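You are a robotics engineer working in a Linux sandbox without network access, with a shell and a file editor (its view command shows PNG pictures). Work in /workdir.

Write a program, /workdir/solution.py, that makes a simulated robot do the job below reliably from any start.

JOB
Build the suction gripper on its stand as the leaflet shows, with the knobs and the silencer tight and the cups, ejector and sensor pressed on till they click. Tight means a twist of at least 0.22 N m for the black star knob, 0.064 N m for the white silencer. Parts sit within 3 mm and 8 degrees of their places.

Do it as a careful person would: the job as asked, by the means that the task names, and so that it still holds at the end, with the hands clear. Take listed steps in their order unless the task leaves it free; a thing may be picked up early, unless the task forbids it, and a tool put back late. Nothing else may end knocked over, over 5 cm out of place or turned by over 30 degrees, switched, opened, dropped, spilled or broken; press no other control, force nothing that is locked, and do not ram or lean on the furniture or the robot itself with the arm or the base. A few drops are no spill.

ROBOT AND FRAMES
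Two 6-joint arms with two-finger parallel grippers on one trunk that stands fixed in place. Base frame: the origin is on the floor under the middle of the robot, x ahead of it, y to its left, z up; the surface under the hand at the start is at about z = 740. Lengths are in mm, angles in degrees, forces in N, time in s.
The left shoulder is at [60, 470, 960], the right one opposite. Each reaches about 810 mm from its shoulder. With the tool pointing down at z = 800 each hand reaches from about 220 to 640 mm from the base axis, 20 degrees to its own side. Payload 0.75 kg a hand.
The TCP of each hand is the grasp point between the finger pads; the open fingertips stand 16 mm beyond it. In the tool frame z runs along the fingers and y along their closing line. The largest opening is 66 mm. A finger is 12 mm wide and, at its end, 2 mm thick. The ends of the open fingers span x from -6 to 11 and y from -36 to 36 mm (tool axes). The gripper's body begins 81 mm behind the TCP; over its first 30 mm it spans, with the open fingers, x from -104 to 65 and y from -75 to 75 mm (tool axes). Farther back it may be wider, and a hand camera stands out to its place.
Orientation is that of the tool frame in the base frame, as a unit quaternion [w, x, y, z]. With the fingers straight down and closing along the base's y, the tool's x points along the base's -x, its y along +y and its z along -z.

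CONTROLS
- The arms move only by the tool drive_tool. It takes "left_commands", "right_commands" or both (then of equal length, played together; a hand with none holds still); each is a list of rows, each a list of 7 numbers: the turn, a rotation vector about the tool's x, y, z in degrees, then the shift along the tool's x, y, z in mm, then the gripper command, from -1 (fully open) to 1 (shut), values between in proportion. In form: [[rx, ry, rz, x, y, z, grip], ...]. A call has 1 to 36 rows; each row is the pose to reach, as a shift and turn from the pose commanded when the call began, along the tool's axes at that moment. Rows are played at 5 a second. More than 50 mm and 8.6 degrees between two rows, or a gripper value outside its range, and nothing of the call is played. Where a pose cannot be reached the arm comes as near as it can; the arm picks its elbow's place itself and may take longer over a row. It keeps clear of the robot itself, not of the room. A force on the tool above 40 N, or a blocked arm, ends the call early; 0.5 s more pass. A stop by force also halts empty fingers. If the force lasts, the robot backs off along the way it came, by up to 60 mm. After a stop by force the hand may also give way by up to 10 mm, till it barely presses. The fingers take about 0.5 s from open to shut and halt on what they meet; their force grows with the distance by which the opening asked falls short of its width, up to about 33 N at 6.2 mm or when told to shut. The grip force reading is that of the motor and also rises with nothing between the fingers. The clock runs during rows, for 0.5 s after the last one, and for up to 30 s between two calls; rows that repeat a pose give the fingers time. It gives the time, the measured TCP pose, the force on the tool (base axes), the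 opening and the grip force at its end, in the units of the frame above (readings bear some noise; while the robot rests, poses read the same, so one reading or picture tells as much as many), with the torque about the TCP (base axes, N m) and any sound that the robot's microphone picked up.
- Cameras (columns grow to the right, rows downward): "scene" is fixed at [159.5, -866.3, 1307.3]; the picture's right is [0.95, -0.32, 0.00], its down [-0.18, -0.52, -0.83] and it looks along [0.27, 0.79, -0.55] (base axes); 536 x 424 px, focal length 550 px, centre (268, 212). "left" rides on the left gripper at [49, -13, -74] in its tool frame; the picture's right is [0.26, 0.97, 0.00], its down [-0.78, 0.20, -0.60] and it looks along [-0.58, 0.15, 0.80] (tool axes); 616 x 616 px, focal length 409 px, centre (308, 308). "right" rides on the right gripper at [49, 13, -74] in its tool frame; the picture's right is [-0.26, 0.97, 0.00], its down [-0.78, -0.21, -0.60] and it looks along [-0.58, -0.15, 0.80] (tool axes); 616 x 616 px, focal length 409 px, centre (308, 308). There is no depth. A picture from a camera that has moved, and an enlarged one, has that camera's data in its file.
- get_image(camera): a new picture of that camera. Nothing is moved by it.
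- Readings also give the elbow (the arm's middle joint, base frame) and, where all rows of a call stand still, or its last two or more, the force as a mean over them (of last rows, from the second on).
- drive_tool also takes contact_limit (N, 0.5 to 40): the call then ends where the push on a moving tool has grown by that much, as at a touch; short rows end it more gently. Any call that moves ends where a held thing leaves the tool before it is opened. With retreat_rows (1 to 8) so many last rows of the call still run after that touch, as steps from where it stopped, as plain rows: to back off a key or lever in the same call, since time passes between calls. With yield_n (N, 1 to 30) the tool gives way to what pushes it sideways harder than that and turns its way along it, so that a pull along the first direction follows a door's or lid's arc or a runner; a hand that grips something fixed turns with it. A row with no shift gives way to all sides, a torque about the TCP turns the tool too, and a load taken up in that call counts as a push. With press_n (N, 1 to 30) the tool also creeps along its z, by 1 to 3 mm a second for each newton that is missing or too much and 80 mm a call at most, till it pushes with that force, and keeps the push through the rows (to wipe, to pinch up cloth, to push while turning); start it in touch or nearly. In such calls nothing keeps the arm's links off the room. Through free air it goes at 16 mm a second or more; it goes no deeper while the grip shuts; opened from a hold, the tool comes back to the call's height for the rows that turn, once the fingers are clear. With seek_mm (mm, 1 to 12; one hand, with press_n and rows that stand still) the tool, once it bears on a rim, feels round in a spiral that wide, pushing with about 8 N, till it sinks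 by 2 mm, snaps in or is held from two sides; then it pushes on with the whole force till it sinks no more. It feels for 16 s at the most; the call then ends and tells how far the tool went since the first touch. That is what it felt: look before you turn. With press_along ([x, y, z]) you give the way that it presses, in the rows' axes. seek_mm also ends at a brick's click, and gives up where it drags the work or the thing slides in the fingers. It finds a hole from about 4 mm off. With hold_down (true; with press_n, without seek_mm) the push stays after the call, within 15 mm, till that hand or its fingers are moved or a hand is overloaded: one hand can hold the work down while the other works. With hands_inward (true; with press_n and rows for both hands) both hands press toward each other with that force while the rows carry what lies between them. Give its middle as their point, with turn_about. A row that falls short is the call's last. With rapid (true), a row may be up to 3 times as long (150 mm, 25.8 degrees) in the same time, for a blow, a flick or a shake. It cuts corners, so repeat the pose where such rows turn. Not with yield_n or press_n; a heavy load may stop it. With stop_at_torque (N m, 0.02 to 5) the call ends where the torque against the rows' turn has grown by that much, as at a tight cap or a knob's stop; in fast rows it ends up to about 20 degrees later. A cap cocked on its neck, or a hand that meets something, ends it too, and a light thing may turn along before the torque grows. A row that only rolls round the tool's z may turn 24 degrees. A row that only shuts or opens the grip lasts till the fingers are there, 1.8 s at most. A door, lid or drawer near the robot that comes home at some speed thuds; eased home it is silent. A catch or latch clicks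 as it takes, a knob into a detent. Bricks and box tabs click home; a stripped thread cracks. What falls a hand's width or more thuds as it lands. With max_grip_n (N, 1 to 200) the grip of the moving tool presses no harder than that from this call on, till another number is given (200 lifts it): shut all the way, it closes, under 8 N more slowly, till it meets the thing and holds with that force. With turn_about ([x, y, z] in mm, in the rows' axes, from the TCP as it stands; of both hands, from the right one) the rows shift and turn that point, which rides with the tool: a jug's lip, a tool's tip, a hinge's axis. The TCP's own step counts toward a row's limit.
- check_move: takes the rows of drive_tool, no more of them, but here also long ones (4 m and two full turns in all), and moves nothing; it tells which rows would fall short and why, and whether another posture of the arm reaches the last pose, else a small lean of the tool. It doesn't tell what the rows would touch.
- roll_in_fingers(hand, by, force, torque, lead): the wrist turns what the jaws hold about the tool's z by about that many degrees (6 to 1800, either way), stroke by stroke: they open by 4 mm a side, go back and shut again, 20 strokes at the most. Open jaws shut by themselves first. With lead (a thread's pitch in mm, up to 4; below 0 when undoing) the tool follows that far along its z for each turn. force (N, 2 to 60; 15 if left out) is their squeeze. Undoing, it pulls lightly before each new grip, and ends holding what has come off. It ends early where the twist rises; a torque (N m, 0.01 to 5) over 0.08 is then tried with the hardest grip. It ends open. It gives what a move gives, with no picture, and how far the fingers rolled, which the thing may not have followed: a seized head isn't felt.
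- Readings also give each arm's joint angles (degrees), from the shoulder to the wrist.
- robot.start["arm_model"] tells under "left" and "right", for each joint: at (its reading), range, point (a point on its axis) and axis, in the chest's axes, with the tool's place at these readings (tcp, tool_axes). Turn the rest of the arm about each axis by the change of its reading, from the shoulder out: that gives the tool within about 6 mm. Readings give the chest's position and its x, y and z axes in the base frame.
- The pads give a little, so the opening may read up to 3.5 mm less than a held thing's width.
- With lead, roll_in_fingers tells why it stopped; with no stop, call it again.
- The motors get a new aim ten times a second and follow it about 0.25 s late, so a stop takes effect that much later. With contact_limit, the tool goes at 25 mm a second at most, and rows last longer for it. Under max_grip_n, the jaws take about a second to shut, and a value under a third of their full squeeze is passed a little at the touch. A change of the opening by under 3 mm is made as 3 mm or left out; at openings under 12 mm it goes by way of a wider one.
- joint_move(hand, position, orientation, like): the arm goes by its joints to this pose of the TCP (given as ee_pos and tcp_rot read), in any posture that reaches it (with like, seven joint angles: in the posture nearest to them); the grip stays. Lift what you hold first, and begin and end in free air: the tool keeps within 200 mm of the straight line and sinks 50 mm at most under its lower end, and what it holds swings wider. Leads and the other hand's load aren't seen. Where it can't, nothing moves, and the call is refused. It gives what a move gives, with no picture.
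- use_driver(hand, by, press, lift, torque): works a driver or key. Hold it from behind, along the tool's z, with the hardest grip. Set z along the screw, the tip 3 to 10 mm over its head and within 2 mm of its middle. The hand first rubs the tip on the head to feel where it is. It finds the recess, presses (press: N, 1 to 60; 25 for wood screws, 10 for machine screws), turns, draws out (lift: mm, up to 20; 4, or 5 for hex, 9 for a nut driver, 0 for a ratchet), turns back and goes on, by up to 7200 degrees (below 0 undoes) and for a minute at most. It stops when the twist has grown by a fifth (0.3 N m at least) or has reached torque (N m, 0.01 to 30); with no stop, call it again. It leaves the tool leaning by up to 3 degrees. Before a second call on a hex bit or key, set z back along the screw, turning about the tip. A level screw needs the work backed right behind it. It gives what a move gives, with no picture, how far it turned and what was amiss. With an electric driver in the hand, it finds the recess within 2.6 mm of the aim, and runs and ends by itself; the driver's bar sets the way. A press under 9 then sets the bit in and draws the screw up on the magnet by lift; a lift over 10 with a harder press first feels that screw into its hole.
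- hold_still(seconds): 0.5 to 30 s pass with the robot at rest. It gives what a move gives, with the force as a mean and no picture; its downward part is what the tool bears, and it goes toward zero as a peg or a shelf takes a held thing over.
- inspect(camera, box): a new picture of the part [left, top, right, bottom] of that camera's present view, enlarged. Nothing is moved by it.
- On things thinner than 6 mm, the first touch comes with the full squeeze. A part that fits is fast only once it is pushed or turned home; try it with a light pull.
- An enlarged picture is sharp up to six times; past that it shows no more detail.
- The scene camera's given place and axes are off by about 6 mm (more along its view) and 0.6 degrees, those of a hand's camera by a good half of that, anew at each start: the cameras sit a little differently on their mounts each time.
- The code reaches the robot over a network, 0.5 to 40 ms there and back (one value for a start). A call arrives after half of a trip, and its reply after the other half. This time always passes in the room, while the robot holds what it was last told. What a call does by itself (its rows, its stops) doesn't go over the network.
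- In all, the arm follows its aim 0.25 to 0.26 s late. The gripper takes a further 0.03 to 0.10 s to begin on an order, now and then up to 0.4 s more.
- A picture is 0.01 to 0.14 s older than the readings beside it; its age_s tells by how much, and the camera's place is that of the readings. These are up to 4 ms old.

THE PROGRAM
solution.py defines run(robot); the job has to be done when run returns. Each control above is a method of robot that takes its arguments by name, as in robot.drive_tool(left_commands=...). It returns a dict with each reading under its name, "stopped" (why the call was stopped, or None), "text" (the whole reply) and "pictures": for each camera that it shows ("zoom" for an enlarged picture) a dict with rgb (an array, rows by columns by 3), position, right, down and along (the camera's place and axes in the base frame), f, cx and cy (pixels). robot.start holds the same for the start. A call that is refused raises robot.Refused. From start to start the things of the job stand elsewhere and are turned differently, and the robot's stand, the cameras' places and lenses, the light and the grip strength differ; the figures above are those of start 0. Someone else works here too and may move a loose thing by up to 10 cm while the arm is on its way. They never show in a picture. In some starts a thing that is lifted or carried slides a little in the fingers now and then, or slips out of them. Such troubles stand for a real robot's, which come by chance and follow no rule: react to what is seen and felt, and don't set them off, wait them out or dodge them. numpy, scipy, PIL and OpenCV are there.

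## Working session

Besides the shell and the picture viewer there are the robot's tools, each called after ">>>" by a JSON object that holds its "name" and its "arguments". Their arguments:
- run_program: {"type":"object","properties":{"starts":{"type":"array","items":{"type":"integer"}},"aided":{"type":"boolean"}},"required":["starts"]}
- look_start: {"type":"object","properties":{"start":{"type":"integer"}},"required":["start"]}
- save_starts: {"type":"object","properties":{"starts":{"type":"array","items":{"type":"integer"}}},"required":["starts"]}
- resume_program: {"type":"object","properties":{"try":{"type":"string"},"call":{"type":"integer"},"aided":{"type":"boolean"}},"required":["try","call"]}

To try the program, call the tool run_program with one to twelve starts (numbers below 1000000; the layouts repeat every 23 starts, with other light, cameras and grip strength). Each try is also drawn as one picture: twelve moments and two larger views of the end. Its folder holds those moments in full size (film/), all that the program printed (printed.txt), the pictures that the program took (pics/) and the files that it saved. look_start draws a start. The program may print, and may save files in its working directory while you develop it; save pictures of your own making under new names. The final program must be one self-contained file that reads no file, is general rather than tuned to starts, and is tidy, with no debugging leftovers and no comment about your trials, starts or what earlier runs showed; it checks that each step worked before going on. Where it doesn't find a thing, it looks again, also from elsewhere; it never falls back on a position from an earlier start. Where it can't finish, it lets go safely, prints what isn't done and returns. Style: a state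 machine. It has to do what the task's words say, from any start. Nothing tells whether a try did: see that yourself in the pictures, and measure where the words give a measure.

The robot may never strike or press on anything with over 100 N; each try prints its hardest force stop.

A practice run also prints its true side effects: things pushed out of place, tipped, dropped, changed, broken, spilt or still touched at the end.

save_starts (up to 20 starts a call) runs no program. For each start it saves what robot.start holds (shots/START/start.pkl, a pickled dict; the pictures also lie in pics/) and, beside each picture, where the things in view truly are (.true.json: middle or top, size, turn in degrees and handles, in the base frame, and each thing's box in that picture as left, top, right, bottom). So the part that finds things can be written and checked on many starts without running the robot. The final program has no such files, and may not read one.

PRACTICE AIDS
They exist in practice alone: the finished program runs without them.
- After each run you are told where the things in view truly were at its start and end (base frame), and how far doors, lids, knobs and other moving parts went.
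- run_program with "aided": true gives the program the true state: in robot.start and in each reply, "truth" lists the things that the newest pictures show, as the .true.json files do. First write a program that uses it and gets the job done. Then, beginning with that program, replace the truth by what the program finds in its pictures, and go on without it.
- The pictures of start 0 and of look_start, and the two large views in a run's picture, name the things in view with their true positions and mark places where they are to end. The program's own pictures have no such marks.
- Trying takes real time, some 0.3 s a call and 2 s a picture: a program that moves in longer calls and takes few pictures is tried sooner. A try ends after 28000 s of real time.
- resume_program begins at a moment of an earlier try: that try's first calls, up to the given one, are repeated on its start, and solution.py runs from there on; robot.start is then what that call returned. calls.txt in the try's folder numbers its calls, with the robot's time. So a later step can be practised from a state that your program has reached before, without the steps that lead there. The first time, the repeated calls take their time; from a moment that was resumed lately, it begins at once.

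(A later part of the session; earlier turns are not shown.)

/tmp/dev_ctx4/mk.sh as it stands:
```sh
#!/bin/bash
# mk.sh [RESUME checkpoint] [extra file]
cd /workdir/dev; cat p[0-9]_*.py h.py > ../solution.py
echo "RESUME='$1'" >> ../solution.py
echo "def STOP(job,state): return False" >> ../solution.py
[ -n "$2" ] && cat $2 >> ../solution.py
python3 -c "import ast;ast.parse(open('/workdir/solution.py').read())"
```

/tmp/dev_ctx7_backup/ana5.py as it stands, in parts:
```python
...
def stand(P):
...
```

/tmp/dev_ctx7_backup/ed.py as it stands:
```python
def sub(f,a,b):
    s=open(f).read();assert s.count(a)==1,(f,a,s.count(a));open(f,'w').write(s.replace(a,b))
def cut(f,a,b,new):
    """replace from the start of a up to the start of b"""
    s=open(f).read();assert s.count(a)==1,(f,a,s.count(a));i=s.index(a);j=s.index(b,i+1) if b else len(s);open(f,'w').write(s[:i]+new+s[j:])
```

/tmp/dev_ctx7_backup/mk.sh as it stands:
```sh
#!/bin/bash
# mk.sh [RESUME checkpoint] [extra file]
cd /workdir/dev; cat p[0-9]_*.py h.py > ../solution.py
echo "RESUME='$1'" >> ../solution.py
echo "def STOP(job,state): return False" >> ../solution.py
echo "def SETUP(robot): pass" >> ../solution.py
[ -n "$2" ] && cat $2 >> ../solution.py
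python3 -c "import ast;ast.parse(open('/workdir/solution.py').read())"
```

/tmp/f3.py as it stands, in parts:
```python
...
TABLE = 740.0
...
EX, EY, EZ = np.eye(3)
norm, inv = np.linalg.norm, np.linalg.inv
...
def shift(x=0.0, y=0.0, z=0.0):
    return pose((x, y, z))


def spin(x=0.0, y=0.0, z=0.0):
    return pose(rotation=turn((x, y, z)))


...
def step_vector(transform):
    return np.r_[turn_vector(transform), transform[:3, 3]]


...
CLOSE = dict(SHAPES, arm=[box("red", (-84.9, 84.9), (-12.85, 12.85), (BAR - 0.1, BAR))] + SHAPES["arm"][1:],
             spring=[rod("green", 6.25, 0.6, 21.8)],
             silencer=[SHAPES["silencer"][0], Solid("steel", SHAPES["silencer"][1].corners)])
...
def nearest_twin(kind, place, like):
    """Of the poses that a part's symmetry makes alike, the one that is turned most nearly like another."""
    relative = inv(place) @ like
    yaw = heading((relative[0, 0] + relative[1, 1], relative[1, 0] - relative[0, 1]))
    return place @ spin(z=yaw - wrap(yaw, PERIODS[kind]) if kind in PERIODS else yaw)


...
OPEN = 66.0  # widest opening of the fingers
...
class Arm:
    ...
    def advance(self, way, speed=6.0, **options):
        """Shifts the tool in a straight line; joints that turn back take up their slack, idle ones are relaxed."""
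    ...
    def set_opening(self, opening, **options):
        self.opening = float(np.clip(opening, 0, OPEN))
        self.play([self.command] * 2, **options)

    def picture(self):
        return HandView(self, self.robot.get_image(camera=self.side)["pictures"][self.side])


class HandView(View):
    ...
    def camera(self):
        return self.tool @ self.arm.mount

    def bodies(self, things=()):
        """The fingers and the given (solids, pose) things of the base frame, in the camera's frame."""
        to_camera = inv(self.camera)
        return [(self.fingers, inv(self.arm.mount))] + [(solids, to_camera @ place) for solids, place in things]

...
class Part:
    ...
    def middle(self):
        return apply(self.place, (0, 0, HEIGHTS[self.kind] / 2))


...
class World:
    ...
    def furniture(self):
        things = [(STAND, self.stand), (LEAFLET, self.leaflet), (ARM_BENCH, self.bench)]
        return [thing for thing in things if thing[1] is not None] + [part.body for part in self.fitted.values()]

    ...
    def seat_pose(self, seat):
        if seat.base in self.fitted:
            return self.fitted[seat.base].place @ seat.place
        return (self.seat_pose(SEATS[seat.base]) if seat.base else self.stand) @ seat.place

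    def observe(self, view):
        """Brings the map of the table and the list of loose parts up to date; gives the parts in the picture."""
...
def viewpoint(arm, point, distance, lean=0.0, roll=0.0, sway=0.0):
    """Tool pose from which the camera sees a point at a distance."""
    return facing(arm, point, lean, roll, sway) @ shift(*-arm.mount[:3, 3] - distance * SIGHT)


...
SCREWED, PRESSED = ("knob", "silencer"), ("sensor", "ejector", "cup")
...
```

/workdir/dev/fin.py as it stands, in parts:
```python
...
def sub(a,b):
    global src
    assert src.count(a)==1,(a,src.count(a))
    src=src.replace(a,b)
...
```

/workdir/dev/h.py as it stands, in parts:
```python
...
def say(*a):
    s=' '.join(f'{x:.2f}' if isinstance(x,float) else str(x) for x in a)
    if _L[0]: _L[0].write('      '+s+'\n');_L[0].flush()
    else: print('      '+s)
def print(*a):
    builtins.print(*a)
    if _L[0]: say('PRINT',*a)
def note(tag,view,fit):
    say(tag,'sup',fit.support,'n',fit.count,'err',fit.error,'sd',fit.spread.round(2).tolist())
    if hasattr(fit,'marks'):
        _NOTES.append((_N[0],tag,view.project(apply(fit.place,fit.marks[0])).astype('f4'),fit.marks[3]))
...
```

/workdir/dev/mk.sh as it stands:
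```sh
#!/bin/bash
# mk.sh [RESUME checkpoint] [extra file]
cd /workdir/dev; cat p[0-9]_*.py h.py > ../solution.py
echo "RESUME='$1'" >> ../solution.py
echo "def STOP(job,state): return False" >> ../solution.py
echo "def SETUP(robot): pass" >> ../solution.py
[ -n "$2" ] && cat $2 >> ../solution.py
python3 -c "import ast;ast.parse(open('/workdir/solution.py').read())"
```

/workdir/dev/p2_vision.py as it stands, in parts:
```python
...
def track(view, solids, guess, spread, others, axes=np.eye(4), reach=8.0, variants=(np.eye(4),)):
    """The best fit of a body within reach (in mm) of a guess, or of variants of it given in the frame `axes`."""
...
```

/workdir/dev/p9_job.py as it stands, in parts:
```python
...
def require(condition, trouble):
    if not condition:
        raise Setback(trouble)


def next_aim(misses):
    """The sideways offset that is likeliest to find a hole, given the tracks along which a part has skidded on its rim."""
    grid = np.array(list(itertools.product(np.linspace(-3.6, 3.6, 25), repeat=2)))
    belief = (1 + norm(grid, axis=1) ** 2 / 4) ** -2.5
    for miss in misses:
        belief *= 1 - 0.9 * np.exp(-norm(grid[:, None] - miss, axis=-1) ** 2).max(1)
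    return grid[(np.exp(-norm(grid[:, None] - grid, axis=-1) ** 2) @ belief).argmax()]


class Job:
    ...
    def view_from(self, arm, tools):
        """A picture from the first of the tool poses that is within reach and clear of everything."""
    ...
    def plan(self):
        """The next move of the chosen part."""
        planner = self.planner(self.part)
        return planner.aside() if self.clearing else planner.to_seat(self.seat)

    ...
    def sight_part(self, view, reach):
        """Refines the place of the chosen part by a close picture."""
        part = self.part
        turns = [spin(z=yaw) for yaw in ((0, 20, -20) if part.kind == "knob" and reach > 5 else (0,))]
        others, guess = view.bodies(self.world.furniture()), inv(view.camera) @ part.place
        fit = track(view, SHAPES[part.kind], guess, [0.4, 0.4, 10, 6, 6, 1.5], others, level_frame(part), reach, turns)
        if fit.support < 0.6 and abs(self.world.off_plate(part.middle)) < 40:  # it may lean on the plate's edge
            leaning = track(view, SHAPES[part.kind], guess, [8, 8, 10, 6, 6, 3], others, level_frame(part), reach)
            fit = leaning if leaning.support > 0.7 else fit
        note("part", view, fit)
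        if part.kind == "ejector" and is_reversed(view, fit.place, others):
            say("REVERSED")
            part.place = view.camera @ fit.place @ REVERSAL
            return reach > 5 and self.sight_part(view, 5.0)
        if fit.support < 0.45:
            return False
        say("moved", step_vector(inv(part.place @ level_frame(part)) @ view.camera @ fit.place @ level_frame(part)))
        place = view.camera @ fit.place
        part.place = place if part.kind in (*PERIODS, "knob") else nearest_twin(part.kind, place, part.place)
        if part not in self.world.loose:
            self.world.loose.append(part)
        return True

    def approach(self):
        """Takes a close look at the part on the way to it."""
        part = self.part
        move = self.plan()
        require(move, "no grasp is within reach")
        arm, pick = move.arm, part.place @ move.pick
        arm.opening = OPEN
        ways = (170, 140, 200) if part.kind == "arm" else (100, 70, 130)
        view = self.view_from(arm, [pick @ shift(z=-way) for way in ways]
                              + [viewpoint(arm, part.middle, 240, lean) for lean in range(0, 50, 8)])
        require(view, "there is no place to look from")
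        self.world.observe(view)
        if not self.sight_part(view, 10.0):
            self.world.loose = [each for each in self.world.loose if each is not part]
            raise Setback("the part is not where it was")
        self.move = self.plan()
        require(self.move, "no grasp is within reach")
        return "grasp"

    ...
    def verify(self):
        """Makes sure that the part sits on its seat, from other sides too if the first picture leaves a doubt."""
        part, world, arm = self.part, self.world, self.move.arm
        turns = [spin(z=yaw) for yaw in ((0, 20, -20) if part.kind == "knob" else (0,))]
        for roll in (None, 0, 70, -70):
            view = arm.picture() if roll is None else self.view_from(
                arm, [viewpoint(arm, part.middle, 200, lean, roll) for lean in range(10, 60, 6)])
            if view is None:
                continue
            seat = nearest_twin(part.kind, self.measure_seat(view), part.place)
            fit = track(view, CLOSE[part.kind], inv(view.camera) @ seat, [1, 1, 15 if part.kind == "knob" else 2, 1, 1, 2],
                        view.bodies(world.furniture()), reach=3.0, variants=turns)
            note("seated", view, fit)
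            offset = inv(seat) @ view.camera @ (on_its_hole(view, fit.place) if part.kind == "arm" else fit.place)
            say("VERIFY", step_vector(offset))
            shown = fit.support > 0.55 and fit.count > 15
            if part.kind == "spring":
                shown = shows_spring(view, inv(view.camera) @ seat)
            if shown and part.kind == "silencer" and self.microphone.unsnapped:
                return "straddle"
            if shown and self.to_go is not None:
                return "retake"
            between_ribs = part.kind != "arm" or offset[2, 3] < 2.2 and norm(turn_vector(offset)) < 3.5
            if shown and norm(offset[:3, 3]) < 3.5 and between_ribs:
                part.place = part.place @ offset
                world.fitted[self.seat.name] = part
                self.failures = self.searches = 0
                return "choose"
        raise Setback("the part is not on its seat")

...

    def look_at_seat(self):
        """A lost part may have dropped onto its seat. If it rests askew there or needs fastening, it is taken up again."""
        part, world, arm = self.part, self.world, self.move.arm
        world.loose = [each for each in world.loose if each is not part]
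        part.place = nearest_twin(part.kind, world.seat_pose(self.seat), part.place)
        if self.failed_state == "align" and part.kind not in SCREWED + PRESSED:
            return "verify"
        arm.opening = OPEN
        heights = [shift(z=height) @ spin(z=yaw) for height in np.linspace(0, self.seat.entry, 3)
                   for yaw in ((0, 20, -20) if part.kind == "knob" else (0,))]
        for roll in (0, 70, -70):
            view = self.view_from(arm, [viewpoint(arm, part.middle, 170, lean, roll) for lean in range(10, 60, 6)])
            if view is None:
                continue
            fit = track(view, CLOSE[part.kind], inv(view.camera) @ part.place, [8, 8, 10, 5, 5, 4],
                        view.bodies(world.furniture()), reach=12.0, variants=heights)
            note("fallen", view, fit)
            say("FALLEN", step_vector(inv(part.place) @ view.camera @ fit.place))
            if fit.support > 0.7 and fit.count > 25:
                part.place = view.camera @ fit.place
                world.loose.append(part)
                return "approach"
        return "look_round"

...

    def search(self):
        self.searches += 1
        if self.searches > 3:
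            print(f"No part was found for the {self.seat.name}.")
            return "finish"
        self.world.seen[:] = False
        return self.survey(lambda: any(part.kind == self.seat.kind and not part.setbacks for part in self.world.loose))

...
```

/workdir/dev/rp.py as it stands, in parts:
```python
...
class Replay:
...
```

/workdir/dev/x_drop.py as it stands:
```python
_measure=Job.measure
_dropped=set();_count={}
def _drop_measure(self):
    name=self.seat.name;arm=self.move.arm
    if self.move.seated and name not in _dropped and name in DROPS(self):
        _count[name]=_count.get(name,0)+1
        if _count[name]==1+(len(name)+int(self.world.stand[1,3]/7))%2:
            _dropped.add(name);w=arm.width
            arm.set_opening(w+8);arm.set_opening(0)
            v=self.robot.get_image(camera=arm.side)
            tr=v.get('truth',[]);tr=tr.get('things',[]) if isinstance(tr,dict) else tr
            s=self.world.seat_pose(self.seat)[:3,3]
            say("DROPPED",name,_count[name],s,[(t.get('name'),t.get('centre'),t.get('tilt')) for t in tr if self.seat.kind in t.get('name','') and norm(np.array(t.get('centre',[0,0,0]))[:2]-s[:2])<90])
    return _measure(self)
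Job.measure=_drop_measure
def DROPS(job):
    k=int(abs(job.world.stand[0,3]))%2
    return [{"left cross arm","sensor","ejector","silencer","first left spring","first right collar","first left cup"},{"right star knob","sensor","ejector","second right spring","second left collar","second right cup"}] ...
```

View /workdir/m.png

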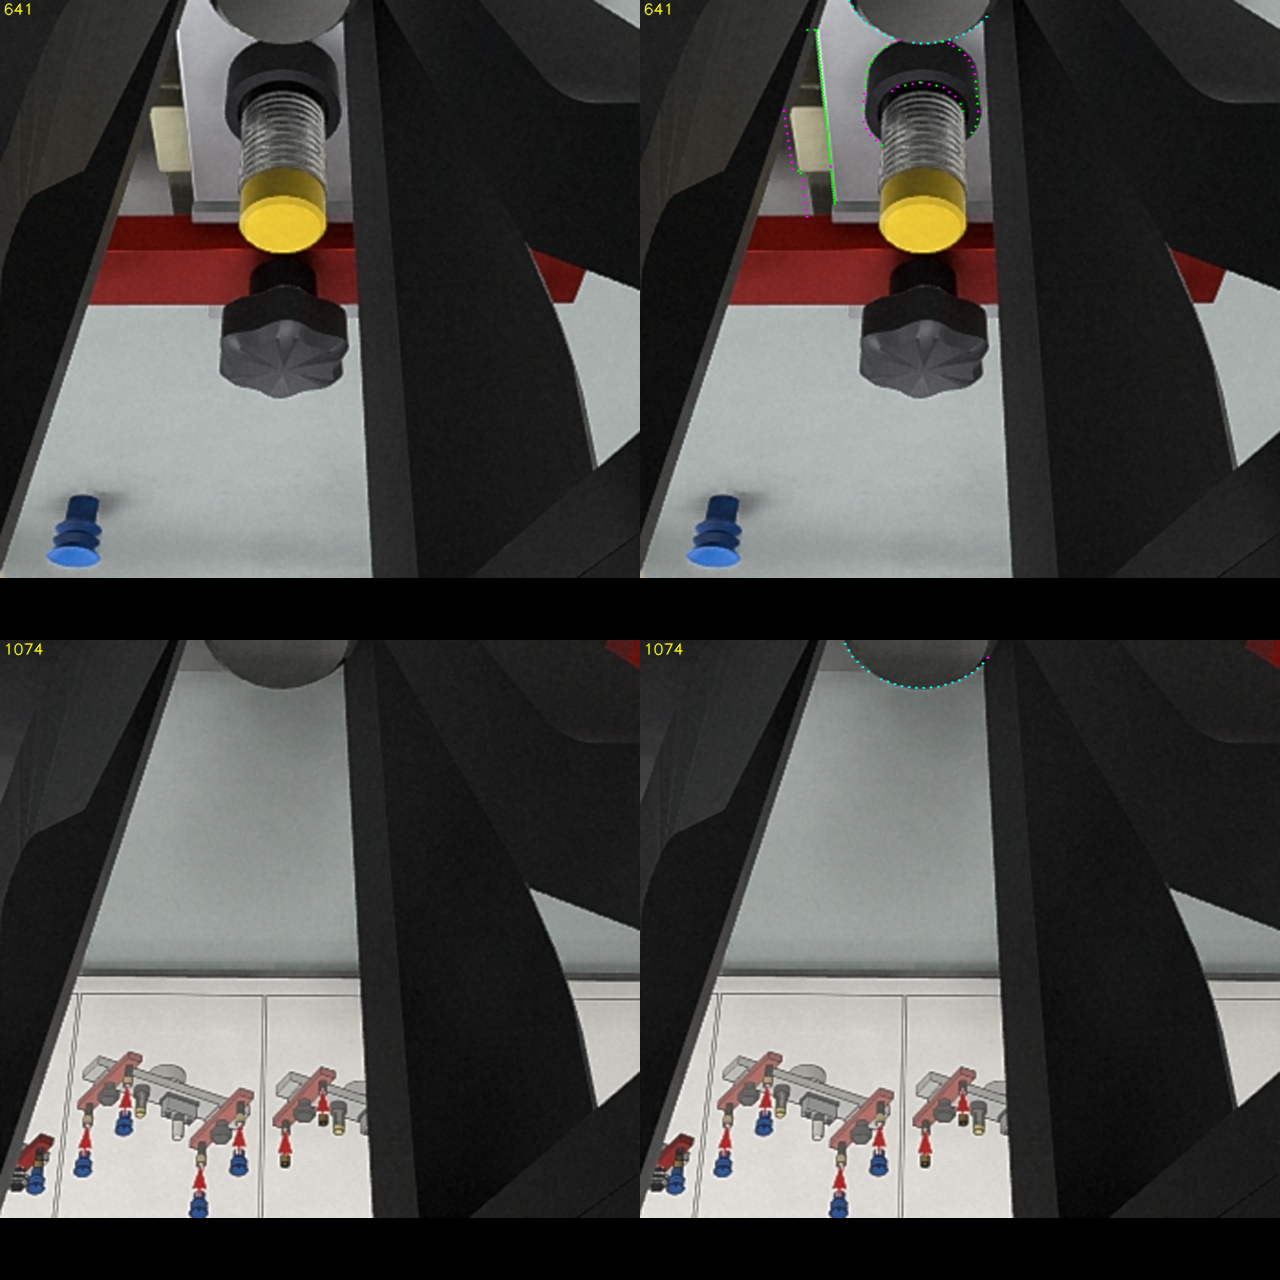

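```bash
cd /workdir && python3 dev/vn.py 054_start93 s=640 641r:190,120,410,340 641:190,120,410,340 1074r:190,120,410,340 1074:190,120,410,340
```

```text
(no output)
```

View /workdir/m.png

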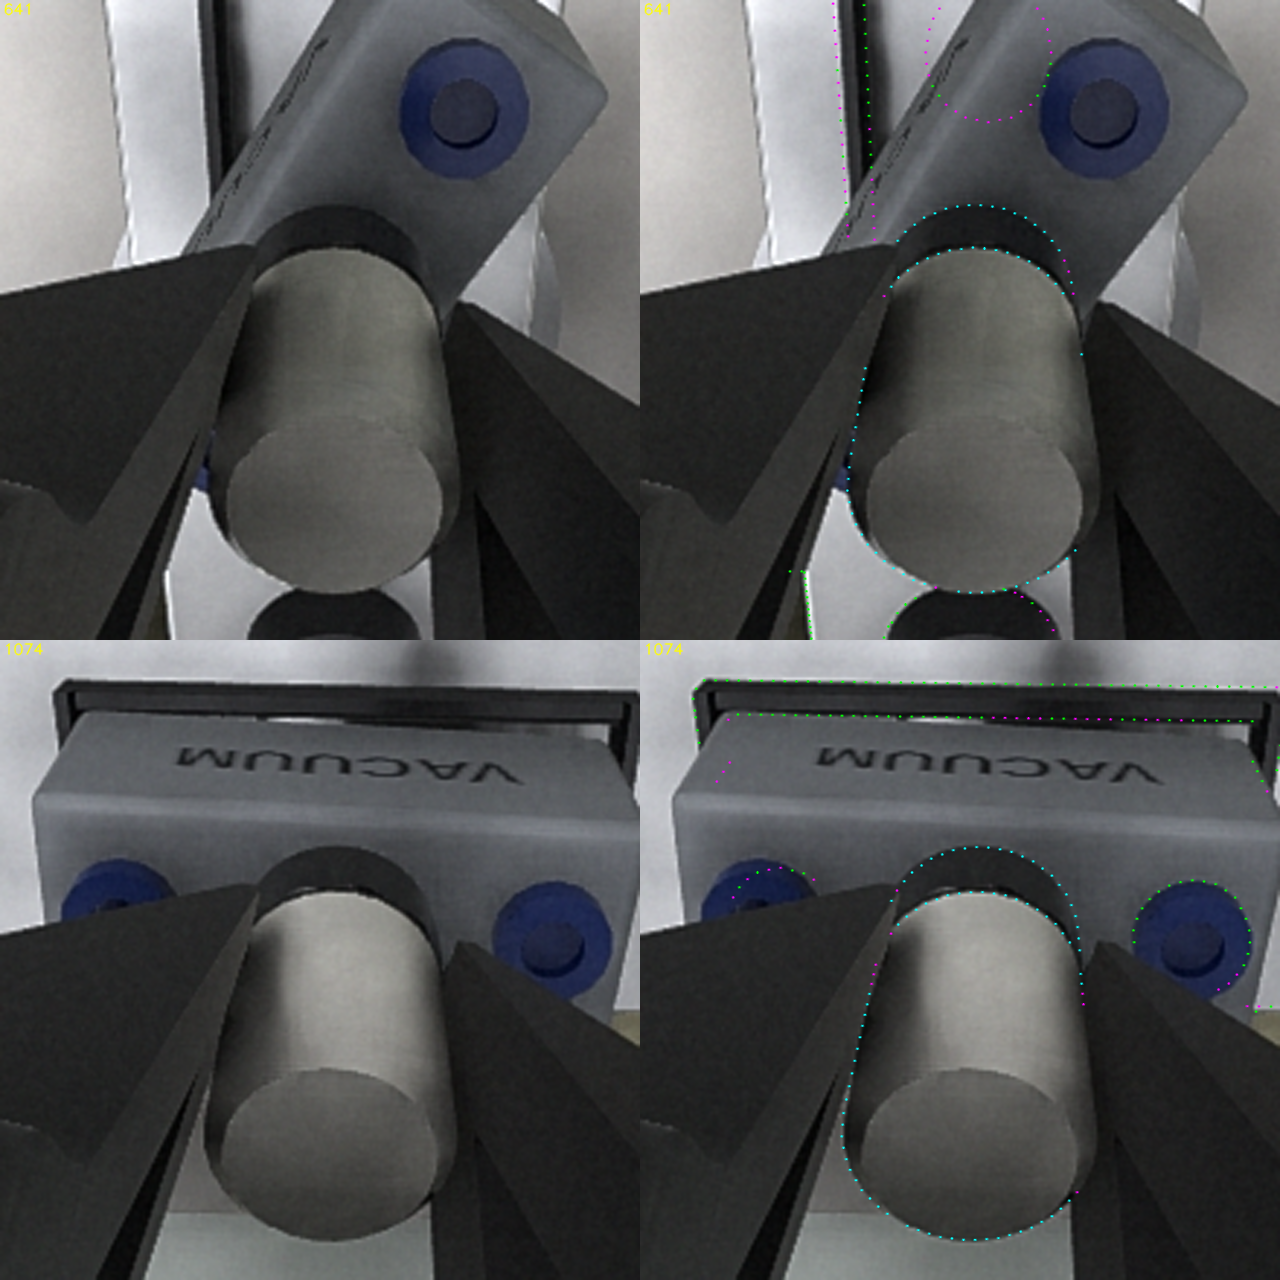

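```bash
cd /workdir && grep -n -A14 "^look_at_seat" runs/054_start92/log.txt | grep -E "look_at|pic" | tail -8; grep -n -A14 "^look_at_seat" runs/054_start90/log.txt | grep -E "look_at|pic" | head; cat dev/rp.py; sed -n '/^def track/,/^def /p' dev/p2_vision.py
```

```text
1371-  730 pic r
1741:look_at_seat first right collar @869
1743-  870 pic r
1751-  872 pic r
1779:look_at_seat first right collar @879
1781-  881 pic r
1785-  883 pic r
1790-  886 pic r
86:look_at_seat left cross arm @69
88-  70 pic l
96-  72 pic l
124:look_at_seat left cross arm @79
126-  81 pic l
130-  83 pic l
135-  86 pic l
"""offline replay of a recorded run"""
from dv import *
exec(compile(open(os.path.dirname(os.path.abspath(__file__))+'/h.py').read(),'h.py','exec'))
np.set_printoptions(precision=2,suppress=True,linewidth=170)
def folder(run): return run if '/' in run else sorted(glob.glob(f'/workdir/runs/{run}*'))[0]
class Replay:
    class Refused(Exception): pass
    def __init__(s,run):
        s.dir=folder(run);s.start=pickle.load(open(s.dir+'/start.pkl','rb'));s.rec={n:(k,r) for n,k,r in pickle.load(open(s.dir+'/rec.pkl','rb'))[0]};s.n=0
        fs=sorted((f for f in glob.glob(s.dir+'/pics/*.png') if not f.split('/')[-1].startswith('000')),key=lambda f:int(f.split('/')[-1].split('_')[0]))
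        have=[(n,c) for n,(_,r) in s.rec.items() for c in r.get('pictures',{})];s.files=dict(zip(have,fs[len(fs)-len(have):]))
    def reply(s,n):
        r=dict(s.rec[n][1]);r['pictures']={c:dict(p,rgb=np.array(Image.open(s.files[n,c]).convert('RGB'))) for c,p in r.get('pictures',{}).items()};return r
    def __getattr__(s,k):
        def call(**kw):
            s.n+=1;assert s.rec[s.n][0]==k,(s.n,k,s.rec[s.n][0]);return s.reply(s.n)
        return call
    def job(s,n,state='*'):
        """the job at the last checkpoint at or before call n"""
        fs=glob.glob(s.dir+f'/ck_*_{state}.pkl');f=max((f for f in fs if int(f.split('ck_')[1].split('_')[0])<=n),key=lambda f:(int(f.split('ck_')[1].split('_')[0]),os.path.getmtime(f)))
        job,s.state=_load(f,s);s.n=_N[0];return job
    def view(s,job,n):
        side=list(s.rec[n][1]['pictures'])[0];arm=job.arms[side=='right']
        m=max(k for k in s.rec if k<n and 'clock' in s.rec[k][1]);arm.take(s.rec[m][1]);v=HandView(arm,s.reply(n)['pictures'][side]);v.truth=s.rec[n][1].get('truth');return v
sys.modules['__main__'].Refused=Replay.Refused
def track(view, solids, guess, spread, others, axes=np.eye(4), reach=8.0, variants=(np.eye(4),)):
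    """The best fit of a body within reach (in mm) of a guess, or of variants of it given in the frame `axes`."""
    fits = []
    for variant in variants:
        start = guess @ axes @ variant @ inv(axes)
        slid, _ = view.slide([(solids, start), *others], reach * view.f / (guess @ axes)[2, 3])
        for begin in (slid, start) if variant is variants[0] else (slid,):
            fits.append(Fit(view, solids, guess, spread, others, (9, 5, 3, 2), axes, begin))
            if fits[-1].support > 0.88 and len(variants) == 1:
                return fits[-1]
    return max(fits, key=lambda fit: fit.support - 0.2 * min(fit.error, 2))


def on_its_hole(view, place):
```

```bash
cd /workdir && python3 dev/vn.py 054_start92 s=420 881:200,200,420,420 883:200,200,420,420 886:200,200,420,420; cp m.png m2.png; python3 dev/vn.py 054_start90 s=420 81r 83r 86r; python3 -c "
from PIL import Image
a=Image.open('m2.png');b=Image.open('m.png');c=Image.new('RGB',(a.width,a.height+b.height));c.paste(a,(0,0));c.paste(b,(0,a.height));c.save('m.png')"
```

```text
(no output)
```

View /workdir/m.png

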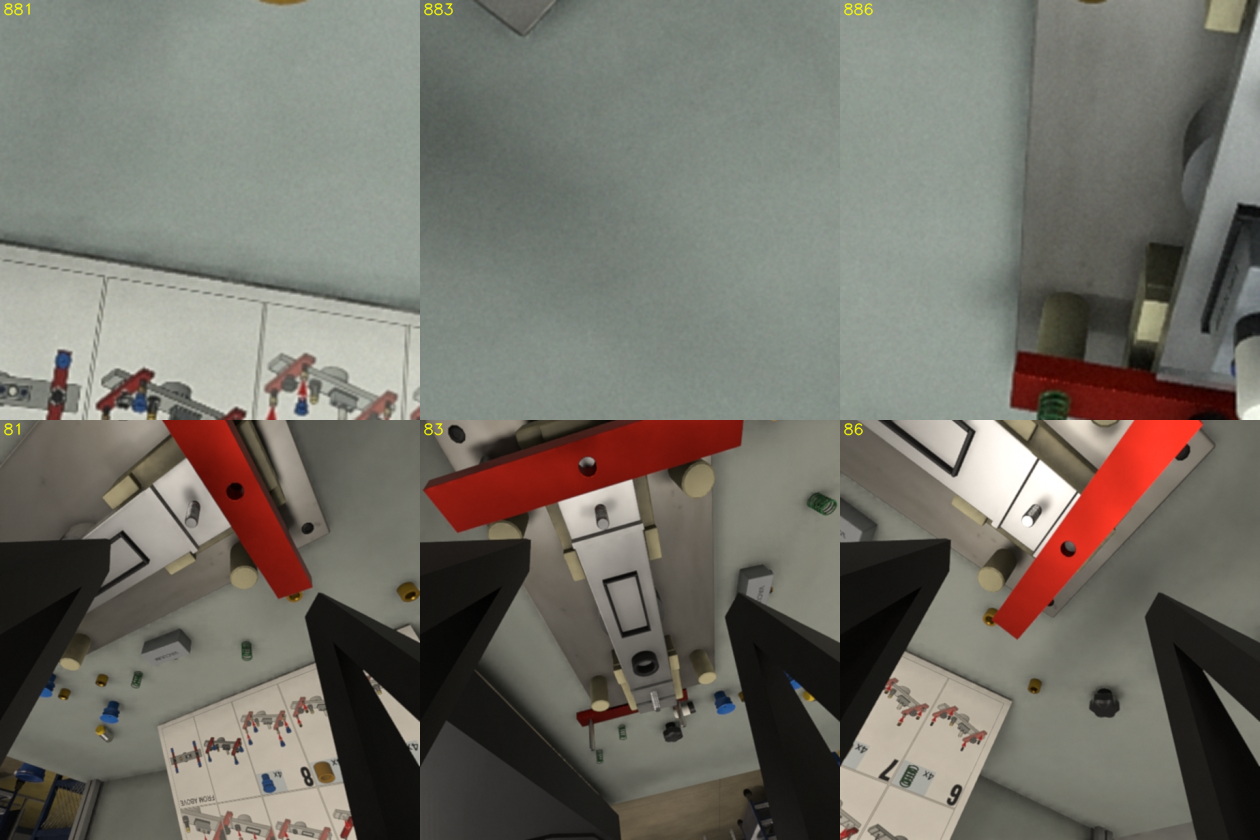

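```bash
cd /workdir && python3 dev/vn.py 054_start92 s=420 881:220,60,400,240 883:220,60,400,240 886:220,60,400,240
```

```text
(no output)
```

View /workdir/m.png

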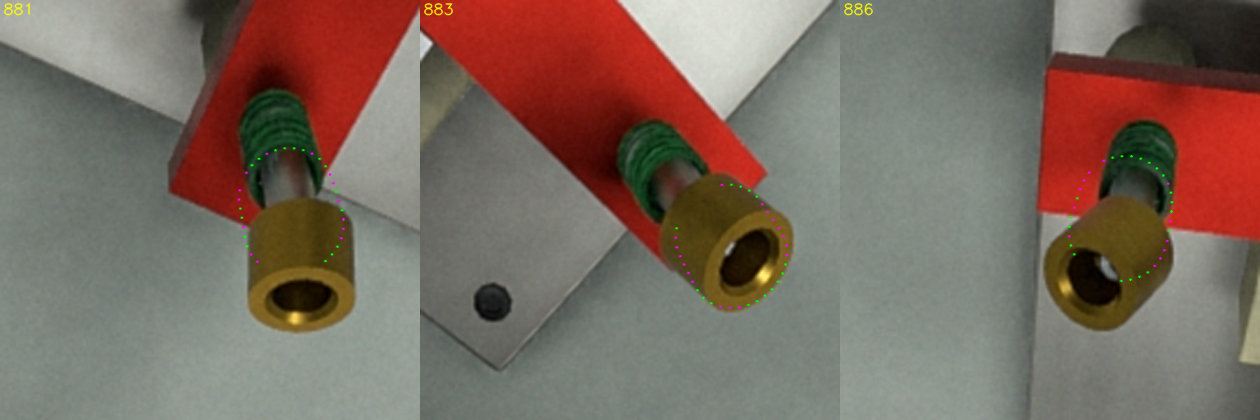

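```bash
cd /workdir/dev && cat > t82.py <<'E'
from rp import *
import re
for s in (90,91,92,93,94,95):
    R=Replay(f'054_start{s}')
    L=open(R.dir+'/log.txt').read().split('\n')
    for i,l in enumerate(L):
        if not l.startswith('look_at_seat'): continue
        n0=int(l.split('@')[1]);pics=[]
        for j in range(i+1,len(L)):
            if not L[j].startswith(' '): break
            if ' pic ' in L[j] and 'fallen' in L[j+1]: pics.append(int(L[j].split()[0]))
        if not pics: continue
        job=R.job(n0,'look_at_seat');part=job.part;world=job.world
        part.place=nearest_twin(part.kind,world.seat_pose(job.seat),part.place)
        for n in pics:
            view=R.view(job,n);t=time.time()
            turns=[spin(z=yaw) for yaw in ((0,20,-20) if part.kind=='knob' else (0,))]
            fits=[track(view,CLOSE[part.kind],inv(view.camera)@part.place@shift(z=h),[15,15,10,5,5,5],view.bodies(world.furniture()),reach=10.0,variants=turns) for h in np.linspace(0,job.seat.entry,3)]
            fit=max(fits,key=lambda f:f.support)
            tr=view.truth;tr=tr.get('things') if isinstance(tr,dict) else tr
            near=[(t_['centre'],t_['tilt']) for t_ in tr or [] if part.kind in t_['name'] and norm(np.array(t_['centre'])[:2]-part.middle[:2])<40]
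            builtins.print(s,job.seat.name,n,[(round(f.support,2),f.count) for f in fits],'exp',round(fit.expected),step_vector(inv(part.place)@view.camera@fit.place).round(1),near,round(time.time()-t,1))
E
python3 t82.py 2>&1 | cut -c1-230; sed -n '/^class Fit/,/^def track/p' p2_vision.py
```

```text
90 left cross arm 81 [(0.37, 55), (0.38, 62), (0.35, 61)] exp 182 [-7.1  2.7  0.6 -0.4  4.  11. ] [([351.0, 173.0, 779.0], 171)] 0.2
90 left cross arm 83 [(0.43, 75), (0.46, 85), (0.33, 83)] exp 190 [-11.9 -10.9   2.7  -2.6   3.6  13.3] [([351.0, 173.0, 779.0], 171)] 0.2
90 left cross arm 86 [(0.45, 89), (0.47, 92), (0.42, 82)] exp 221 [-1.9  4.1  1.3 -1.4  3.5 10.3] [([351.0, 173.0, 779.0], 171)] 0.2
91 right star knob 107 [(1.0, 77), (1.0, 75), (1.0, 75)] exp 77 [ 0.2 -1.4  1.9 -0.9  0.7  7.3] [([400.0, -130.0, 822.0], 0)] 0.5
91 sensor 397 [(0.58, 31), (0.8, 54), (0.75, 54)] exp 76 [ 1.2  5.  -0.7  3.4  1.5 10. ] [] 0.2
91 second right spring 713 [(0.82, 14), (0.68, 23), (0.36, 15)] exp 17 [-4.4  7.9  0.1  2.   2.7  2.6] [] 0.1
91 second right spring 715 [(0.58, 14), (0.39, 13), (0.54, 25)] exp 24 [ 2.4  8.1  0.3  3.2 -0.9  2.2] [] 0.1
91 second right spring 718 [(0.52, 13), (0.5, 20), (0.27, 11)] exp 25 [-6.  -5.3  0.1  2.3  1.6  0.5] [] 0.1
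92 sensor 414 [(0.86, 44), (0.84, 43), (0.76, 40)] exp 52 [ 1.1 -1.7 -0.5 -0.1  0.8  0.7] [] 0.2
92 first right collar 881 [(0.53, 17), (1.0, 40), (0.88, 38)] exp 40 [ 1.3 17.3  0.  -1.4  1.5 16.8] [([466.0, -130.0, 848.0], 24)] 0.1
92 first right collar 883 [(0.37, 10), (0.97, 39), (0.9, 37)] exp 40 [-2.4 13.1 -0.5 -1.5 -0.1 16.6] [([466.0, -130.0, 848.0], 24)] 0.1
92 first right collar 886 [(0.45, 14), (0.98, 41), (0.97, 39)] exp 42 [ 1.3 19.9  0.7 -2.7  1.2 18.3] [([466.0, -130.0, 848.0], 24)] 0.1
93 sensor 429 [(0.35, 18), (0.34, 20), (0.41, 24)] exp 57 [  1.6 -12.8  -0.9  -0.5   0.9  11.2] [] 0.2
93 sensor 431 [(0.66, 35), (0.22, 11), (0.41, 26)] exp 54 [-4.2 -5.4 -0.4 -3.8  4.4  0.8] [] 0.2
93 sensor 434 [(0.7, 28), (0.37, 25), (0.37, 26)] exp 40 [ 4.8 -7.2 -0.1 -1.8 -2.3  1.8] [] 0.2
93 silencer 621 [(0.99, 59), (0.99, 59), (0.99, 59)] exp 64 [-0.9 -0.1  2.2  0.7 -0.1  4.1] [] 0.1
93 first left cup 1445 [(1.0, 67), (1.0, 67), (1.0, 67)] exp 67 [-0.3  0.1 -1.1  1.5  2.4  2.8] [([516.0, 139.0, 852.0], 0)] 0.2
94 left cross arm 94 [(0.15, 30), (0.2, 43), (0.21, 38)] exp 234 [-2.  -5.6 -1.2 -1.7 -8.4 20.4] [] 0.2
94 left cross arm 96 [(0.14, 32), (0.14, 38), (0.09, 23)] exp 266 [-6.  -0.8 -0.4 -0.5 -1.7 12.3] [] 0.2
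94 left cross arm 99 [(0.17, 33), (0.18, 39), (0.22, 52)] exp 256 [-1.9 -2.1 -1.7 -0.8  6.3 25.3] [] 0.2
94 first right collar 912 [(0.38, 12), (0.26, 9), (0.26, 11)] exp 32 [-1.3 -2.5  0.1 -3.7  1.9 -1.3] [] 0.2
94 first right collar 914 [(0.5, 12), (0.37, 10), (0.45, 14)] exp 24 [-5.   2.  -0.1 -0.8  4.8 -1.5] [] 0.1
94 first right collar 917 [(0.48, 14), (0.41, 16), (0.34, 14)] exp 29 [ 1.9  2.9  0.1  2.4 -0.8  0.9] [] 0.2
94 first left cup 1057 [(1.0, 65), (1.0, 66), (1.0, 65)] exp 65 [ 0.   0.1 -0.5  0.7 -0.3  0.4] [([467.0, 90.0, 852.0], 0)] 0.2
95 right star knob 110 [(1.0, 77), (1.0, 75), (1.0, 75)] exp 77 [ 0.1 -1.4 -0.1  0.6 -0.1  7.2] [] 0.5
class Fit:
    """Pose of a body in the camera's frame, refined from a guess by the edges of its outline.

    spread is the guess's uncertainty about and along the axes of the frame `axes` (given in the body).
    """

    def __init__(self, view, solids, guess, spread, others=(), reaches=(6, 3, 2), axes=np.eye(4), start=None, spacing=4.0):
        prior = np.diag(1 / np.square(np.asarray(spread, float)))
        self.place, self.information = guess if start is None else start, prior
        self.count, self.support, self.error = 0, 0.0, np.inf
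        for reach in reaches:
            points, normals, contrast = view.outline([(solids, self.place), *others], spacing)
            self.expected = len(points)
            if len(points) < 8:
                return
            pixels = view.project(apply(self.place, points))
            offsets, clarity = view.edges(pixels, normals, contrast, reach)
            targets = (pixels * normals).sum(1) + offsets
            local = apply(inv(axes), points)
            for scale in np.geomspace(max(reach / 2, 0.6), max(reach / 6, 0.6), 5):
                frame = self.place @ axes
                seen = apply(frame, local)
                miss = targets - (view.project(seen) * normals).sum(1)
                slope = np.c_[normals, -(normals * seen[:, :2]).sum(1) / seen[:, 2]] * view.f / seen[:, 2:]
                slope = slope @ frame[:3, :3]
                slope = np.c_[np.radians(np.cross(local, slope)), slope]
                weight = 0.6 * clarity / (1 + (miss / scale) ** 2) ** 2 / (1 + scale ** 2)
                self.information = prior + (slope.T * weight) @ slope
                pull = prior @ step_vector(inv(guess @ axes) @ frame)
                change = np.linalg.solve(self.information, slope.T @ (weight * miss) - pull)
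                self.place = frame @ step(change) @ inv(axes)
        good = (clarity > 0.3) & (abs(miss) < 1.3)
        weight = np.where(norm(contrast, axis=1) > 0.09, 1.0, np.where(good, 0.5, 0.1))  # bare steel may not show at all
        self.count, self.support = int(good.sum()), float(np.average(good, weights=weight))
        self.error = float(np.sqrt(np.mean(miss[good] ** 2))) if good.any() else np.inf
        self.marks = points, normals, targets, good

    @property
    def spread(self):
        return np.sqrt(np.diag(np.linalg.inv(self.information)))


def track(view, solids, guess, spread, others, axes=np.eye(4), reach=8.0, variants=(np.eye(4),)):
```

```bash
cd /workdir/dev && python3 - <<'E'
from ed import *
cut('p9_job.py','''    def look_at_seat(self):''','''    def search(self):''','''    def free_arm(self, place):
        """The arm that is best placed to look at a place, with its fingers set to open."""
        arm = min(self.arms, key=lambda arm: norm(arm.chain.shoulder - place) - 100 * (arm is self.active))
        arm.opening = OPEN
        return arm

    def look_at_seat(self):
        """A lost part may have dropped onto its seat. If it rests askew there or needs fastening, it is taken hold of again."""
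        part, seat, world = self.part, self.seat, self.world
        world.loose = [each for each in world.loose if each is not part]
        part.place = nearest_twin(part.kind, world.seat_pose(seat), part.place)
        if self.failed_state == "align" and part.kind not in SCREWED + PRESSED:
            return "verify"
        arm = self.free_arm(part.middle)
        for roll in (0, 70, -70):
            view = self.view_from(arm, [viewpoint(arm, part.middle, 170, lean, roll) for lean in range(10, 60, 6)])
            if view is None:
                continue
            guess, others = inv(view.camera) @ part.place, view.bodies(world.furniture())
            fits = [track(view, CLOSE[part.kind], guess @ shift(z=height), [15, 15, 10, 5, 5, 5], others, reach=10.0,
                          variants=star_turns(part.kind)) for height in np.linspace(0, seat.entry, 3)]
            fit = max(fits, key=lambda fit: (fit.count > 30, fit.support))
            offset = inv(guess) @ fit.place
            note("fallen", view, fit)
            say("FALLEN", step_vector(offset))
            if fit.count > 30 and fit.support > 0.75:
                if part.kind in SCREWED and norm(offset[:2, 3]) < 3 and offset[2, 3] < seat.entry - 2.5:
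                    return "retake"  # it is on its thread, and lifting it could pull out what carries it
                part.place = part.place @ offset
                world.loose.append(part)
                return "approach"
        return "look_round"

    def look_round(self):
        """Looks from above at the table round the place where the part was last known to be."""
        place = np.r_[self.part.middle[:2], TABLE]
        arm = self.free_arm(place)
        for roll in (50, -50):
            view = self.view_from(arm, [viewpoint(arm, place, 300 + 3 * lean, lean, roll) for lean in range(0, 60, 6)])
            if view:
                self.world.observe(view)
        return "choose"

''')
sub('p9_job.py','''        self.move = self.plan()
        require(self.move, "no grasp is within reach")
        return "grasp"''','''        move = self.plan()
        require(move, "no grasp is within reach")
        self.move = move
        return "grasp"''')
sub('p9_job.py','''        turns = [spin(z=yaw) for yaw in ((0, 20, -20) if part.kind == "knob" and reach > 5 else (0,))]
''','''        turns = star_turns(part.kind)[:None if reach > 5 else 1]
''')
sub('p9_job.py','''        turns = [spin(z=yaw) for yaw in ((0, 20, -20) if part.kind == "knob" else (0,))]
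''','')
sub('p9_job.py','reach=3.0, variants=turns)','reach=3.0, variants=star_turns(part.kind))')
sub('p9_job.py','''def next_aim(misses):''','''def star_turns(kind):
    """The turns about its axis in which a part is tried when it is fitted to a picture."""
    return [spin(z=yaw) for yaw in ((0, 20, -20) if kind == "knob" else (0,))]


def next_aim(misses):''')
E
python3 fin.py /tmp/f3.py; ls ../runs/054_start93/ck_61* ../runs/054_start92/ck_87* ../runs/054_start91/ck_10*; cat > x_stop.py <<'E'
_n0=[None]
def STOP(job,state):
    if _n0[0] is None: _n0[0]=len(job.world.fitted)
    return len(job.world.fitted)>_n0[0]
E
./mk.sh /workdir/runs/054_start93/ck_619_look_at_seat.pkl x_stop.py; grep -E "^ *(61[5-9]|62[01])\b" ../runs/054_start93/calls.txt | cut -c1-120
```

```text
2137 lines
once: []
attrs never read: set()
unused in find_leaflet {'row'}
../runs/054_start91/ck_1002_align.pkl
../runs/054_start91/ck_1006_insert.pkl
../runs/054_start91/ck_1009_press.pkl
../runs/054_start91/ck_1013_release.pkl
../runs/054_start91/ck_1016_verify.pkl
../runs/054_start91/ck_1017_approach.pkl
../runs/054_start91/ck_1017_choose.pkl
../runs/054_start91/ck_1020_grasp.pkl
../runs/054_start91/ck_1029_align.pkl
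../runs/054_start91/ck_1034_insert.pkl
../runs/054_start91/ck_1038_press.pkl
../runs/054_start91/ck_103_recover.pkl
../runs/054_start91/ck_1041_release.pkl
../runs/054_start91/ck_1044_verify.pkl
../runs/054_start91/ck_1045_choose.pkl
../runs/054_start91/ck_1045_finish.pkl
../runs/054_start91/ck_1047_done.pkl
../runs/054_start91/ck_1047_report.pkl
../runs/054_start91/ck_105_look_at_seat.pkl
../runs/054_start91/ck_107_approach.pkl
../runs/054_start91/ck_109_grasp.pkl
../runs/054_start92/ck_877_recover.pkl
../runs/054_start92/ck_879_look_at_seat.pkl
../runs/054_start93/ck_613_align.pkl
../runs/054_start93/ck_617_recover.pkl
../runs/054_start93/ck_619_look_at_seat.pkl
../runs/054_start93/ck_61_release.pkl
615 1339.6 s drive_tool
616 1340.7 s drive_tool
617 1340.7 s get_image
618 1341.8 s drive_tool
619 1344.0 s drive_tool
620 1346.1 s drive_tool
621 1346.1 s get_image
```

>>> {"name": "resume_program", "arguments": {"try": "054_start93", "call": 619}}

```text
start 93: the program ran to its end; ended at 1460 s after 85 calls; force stops 0; side effects: none; picture: runs/055_start93/film.png
truly, at the start (base frame, mm): green spring middle [285.0, 169.0, 751.0], turned 162.0 degrees; red cross arm middle [453.0, 234.0, 769.0], turned -84.0 degrees; red cross arm middle [673.0, -339.0, 769.0], turned 19.0 degrees; green spring middle [435.0, 315.0, 751.0], turned -99.0 degrees; green spring middle [531.0, -185.0, 751.0], turned -34.0 degrees; brass collar middle [580.0, 102.0, 746.0], turned 146.0 degrees; brass collar middle [641.0, 405.0, 746.0], turned 83.0 degrees; brass collar middle [603.0, -423.0, 746.0], turned 96.0 degrees; green spring middle [608.0, 141.0, 751.0], turned 137.0 degrees; brass collar middle [513.0, -225.0, 746.0], turned 118.0 degrees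; blue suction cup middle [476.0, 393.0, 754.0], turned -14.0 degrees; blue suction cup middle [450.0, 510.0, 754.0], turned -72.0 degrees; black star knob middle [597.0, 200.0, 753.0], turned 153.0 degrees; blue suction cup middle [327.0, -391.0, 754.0], turned 128.0 degrees; blue suction cup middle [351.0, -70.0, 754.0], turned 63.0 degrees; grey vacuum ejector middle [635.0, 270.0, 751.0], turned -78.0 degrees
truly, at the end (base frame, mm): green spring middle [285.0, 169.0, 751.0], turned 162.0 degrees; red cross arm middle [450.0, 141.0, 819.0], turned -91.0 degrees; red cross arm middle [449.0, -79.0, 819.0], turned -90.0 degrees; green spring middle [531.0, -185.0, 751.0], turned -34.0 degrees; brass collar middle [580.0, 102.0, 746.0], turned 146.0 degrees; brass collar middle [641.0, 405.0, 746.0], turned 83.0 degrees; brass collar middle [603.0, -423.0, 746.0], turned 96.0 degrees; green spring middle [608.0, 141.0, 751.0], turned 137.0 degrees; brass collar middle [513.0, -225.0, 746.0], turned 118.0 degrees; blue suction cup middle [476.0, 393.0, 754.0], turned -14.0 degrees; blue suction cup middle [450.0, 510.0, 754.0], turned -72.0 degrees; black star knob middle [451.0, 141.0, 815.0], turned 92.0 degrees; blue suction cup middle [327.0, -391.0, 754.0], turned 128.0 degrees; blue suction cup middle [351.0, -70.0, 754.0], turned 63.0 degrees; grey vacuum ejector middle [450.0, 59.0, 808.0], turned 89.0 degrees; black star knob middle [449.0, -79.0, 815.0], turned -124.0 degrees
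choose 704 7 cpu 3 MB 130
```

```bash
cd /workdir && grep -E "^[a-z]|bite|FALLEN|VERIFY|click" runs/055_start93/log.txt | cut -c1-150 | head -40; cd dev; ./mk.sh /workdir/runs/054_start92/ck_879_look_at_seat.pkl x_stop.py
```

```text
look_at_seat silencer @619
      FALLEN [-1.7  0.7  0.5  1.1  0.7  6.5]
retake silencer @621
screw silencer @625
      bite 737 0.09 [ 0.   0.1 30.2] -0.69
      bite 394 0.14 [ 0.4 -0.2 28. ] -0.47
      bite 126 0.09 [ 0.5  0.3 27.6] -0.30
      bite 108 0.14 [ 0.6  0.4 27.6] -0.40
      bite 90 0.10 [ 0.7  0.2 27.2] -0.55
      bite 72 0.11 [ 0.7 -0.  27.2] -0.30
      bite 54 0.11 [ 0.7 -0.1 27.2] -0.17
      bite 36 0.13 [ 0.5 -0.4 28.5] -0.54
      bite 18 0.13 [ 0.4 -0.6 28.1] -0.29
      bite 0 0.17 [ 2.3  0.3 29.5] -0.32
      bite -18 0.30 [ 1.7  0.4 26.9] -0.55
      bite -36 0.30 [ 2.   0.1 27.1] -0.45
release silencer @700
verify silencer @703
      VERIFY [-0.6 -0.3  0.2 -0.1  0.3  0.9]
```

>>> {"name": "resume_program", "arguments": {"try": "054_start92", "call": 879}}

```text
start 92: the program ran to its end; ended at 1773 s after 24 calls; force stops 0; side effects: none; picture: runs/056_start92/film.png
truly, at the start (base frame, mm): green spring middle [282.0, 51.0, 751.0], turned 8.0 degrees; red cross arm middle [293.0, 291.0, 769.0], turned 178.0 degrees; red cross arm middle [439.0, -327.0, 769.0], turned 88.0 degrees; green spring middle [383.0, 207.0, 751.0], turned 109.0 degrees; green spring middle [352.0, -380.0, 751.0], turned -180.0 degrees; brass collar middle [672.0, 312.0, 746.0], turned -124.0 degrees; brass collar middle [404.0, 397.0, 746.0], turned -12.0 degrees; brass collar middle [458.0, -387.0, 746.0], turned -145.0 degrees; green spring middle [515.0, -47.0, 751.0], turned -8.0 degrees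; brass collar middle [618.0, -192.0, 746.0], turned 17.0 degrees; blue suction cup middle [454.0, 236.0, 754.0], turned -178.0 degrees; blue suction cup middle [556.0, 267.0, 754.0], turned 123.0 degrees; black star knob middle [454.0, 178.0, 753.0], turned 115.0 degrees; blue suction cup middle [335.0, -439.0, 754.0], turned 33.0 degrees; blue suction cup middle [280.0, -285.0, 754.0], turned 65.0 degrees; grey vacuum ejector middle [536.0, 193.0, 751.0], turned -45.0 degrees
truly, at the end (base frame, mm): green spring middle [465.0, 89.0, 813.0], turned -40.0 degrees; red cross arm middle [399.0, 91.0, 819.0], turned -91.0 degrees; red cross arm middle [399.0, -130.0, 819.0], turned 89.0 degrees; green spring middle [333.0, 92.0, 813.0], turned 110.0 degrees; green spring middle [333.0, -130.0, 813.0], turned -151.0 degrees; brass collar middle [672.0, 312.0, 746.0], turned -124.0 degrees; brass collar middle [333.0, 93.0, 830.0], turned -41.0 degrees; brass collar middle [332.0, -129.0, 830.0], turned -114.0 degrees; green spring middle [464.0, -130.0, 813.0], turned 8.0 degrees; brass collar middle [465.0, -131.0, 830.0], turned 78.0 degrees; blue suction cup middle [454.0, 236.0, 754.0], turned -178.0 degrees; blue suction cup middle [556.0, 267.0, 754.0], turned 123.0 degrees; black star knob middle [400.0, 91.0, 815.0], turned 110.0 degrees; blue suction cup middle [335.0, -439.0, 754.0], turned 33.0 degrees; blue suction cup middle [280.0, -285.0, 754.0], turned 65.0 degrees; grey vacuum ejector middle [400.0, 9.0, 808.0], turned -91.0 degrees
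choose 903 14 cpu 4 MB 198
```

```bash
cd /workdir/dev && python3 - <<'E'
from ed import *
cut('p9_job.py','''            fits = [track(view, CLOSE[part.kind], guess @ shift(z=height)''','''        return "look_round"

    def look_round''','''            for height in np.linspace(0, seat.entry, 3):
                fit = track(view, CLOSE[part.kind], guess @ shift(z=height), [15, 15, 10, 5, 5, 5], others, reach=10.0,
                            variants=star_turns(part.kind))
                offset = inv(guess) @ fit.place
                note("fallen", view, fit)
                say("FALLEN", step_vector(offset))
                if fit.count < 30 or fit.support < 0.75:
                    continue
                if part.kind in SCREWED and norm(offset[:2, 3]) < 3 and offset[2, 3] < seat.entry - 2.5:
                    return "retake"  # it is on its thread, and lifting it could pull out what carries it
                part.place = part.place @ offset
                world.loose.append(part)
                return "approach"
''')
E
sed -n '/def look_at_seat/,/def look_round/p' p9_job.py
python3 - <<'E'
s=open('/workdir/dev/x_drop.py').read()
i=s.index('def DROPS')
s=s[:i]+'''def DROPS(job): return {"left star knob","right star knob","sensor","ejector","silencer","first right collar","second right collar","first left cup","second left spring"}
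'''
s=s.replace("_count[name]==1+(len(name)+int(self.world.stand[1,3]/7))%2","_count[name]==1+(len(name)+int(self.world.stand[1,3]/7))%3//2")
s=s.replace("arm.set_opening(w+8);arm.set_opening(0)","arm.set_opening(w+8);arm.advance(EZ*25);arm.set_opening(0)")
open('/workdir/dev/x_drop.py','w').write(s)
E
./mk.sh "" x_drop.py
```

```text
    def look_at_seat(self):
        """A lost part may have dropped onto its seat. If it rests askew there or needs fastening, it is taken hold of again."""
        part, seat, world = self.part, self.seat, self.world
        world.loose = [each for each in world.loose if each is not part]
        part.place = nearest_twin(part.kind, world.seat_pose(seat), part.place)
        if self.failed_state == "align" and part.kind not in SCREWED + PRESSED:
            return "verify"
        arm = self.free_arm(part.middle)
        for roll in (0, 70, -70):
            view = self.view_from(arm, [viewpoint(arm, part.middle, 170, lean, roll) for lean in range(10, 60, 6)])
            if view is None:
                continue
            guess, others = inv(view.camera) @ part.place, view.bodies(world.furniture())
            for height in np.linspace(0, seat.entry, 3):
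                fit = track(view, CLOSE[part.kind], guess @ shift(z=height), [15, 15, 10, 5, 5, 5], others, reach=10.0,
                            variants=star_turns(part.kind))
                offset = inv(guess) @ fit.place
                note("fallen", view, fit)
                say("FALLEN", step_vector(offset))
                if fit.count < 30 or fit.support < 0.75:
                    continue
                if part.kind in SCREWED and norm(offset[:2, 3]) < 3 and offset[2, 3] < seat.entry - 2.5:
                    return "retake"  # it is on its thread, and lifting it could pull out what carries it
                part.place = part.place @ offset
                world.loose.append(part)
                return "approach"
        return "look_round"

    def look_round(self):
```

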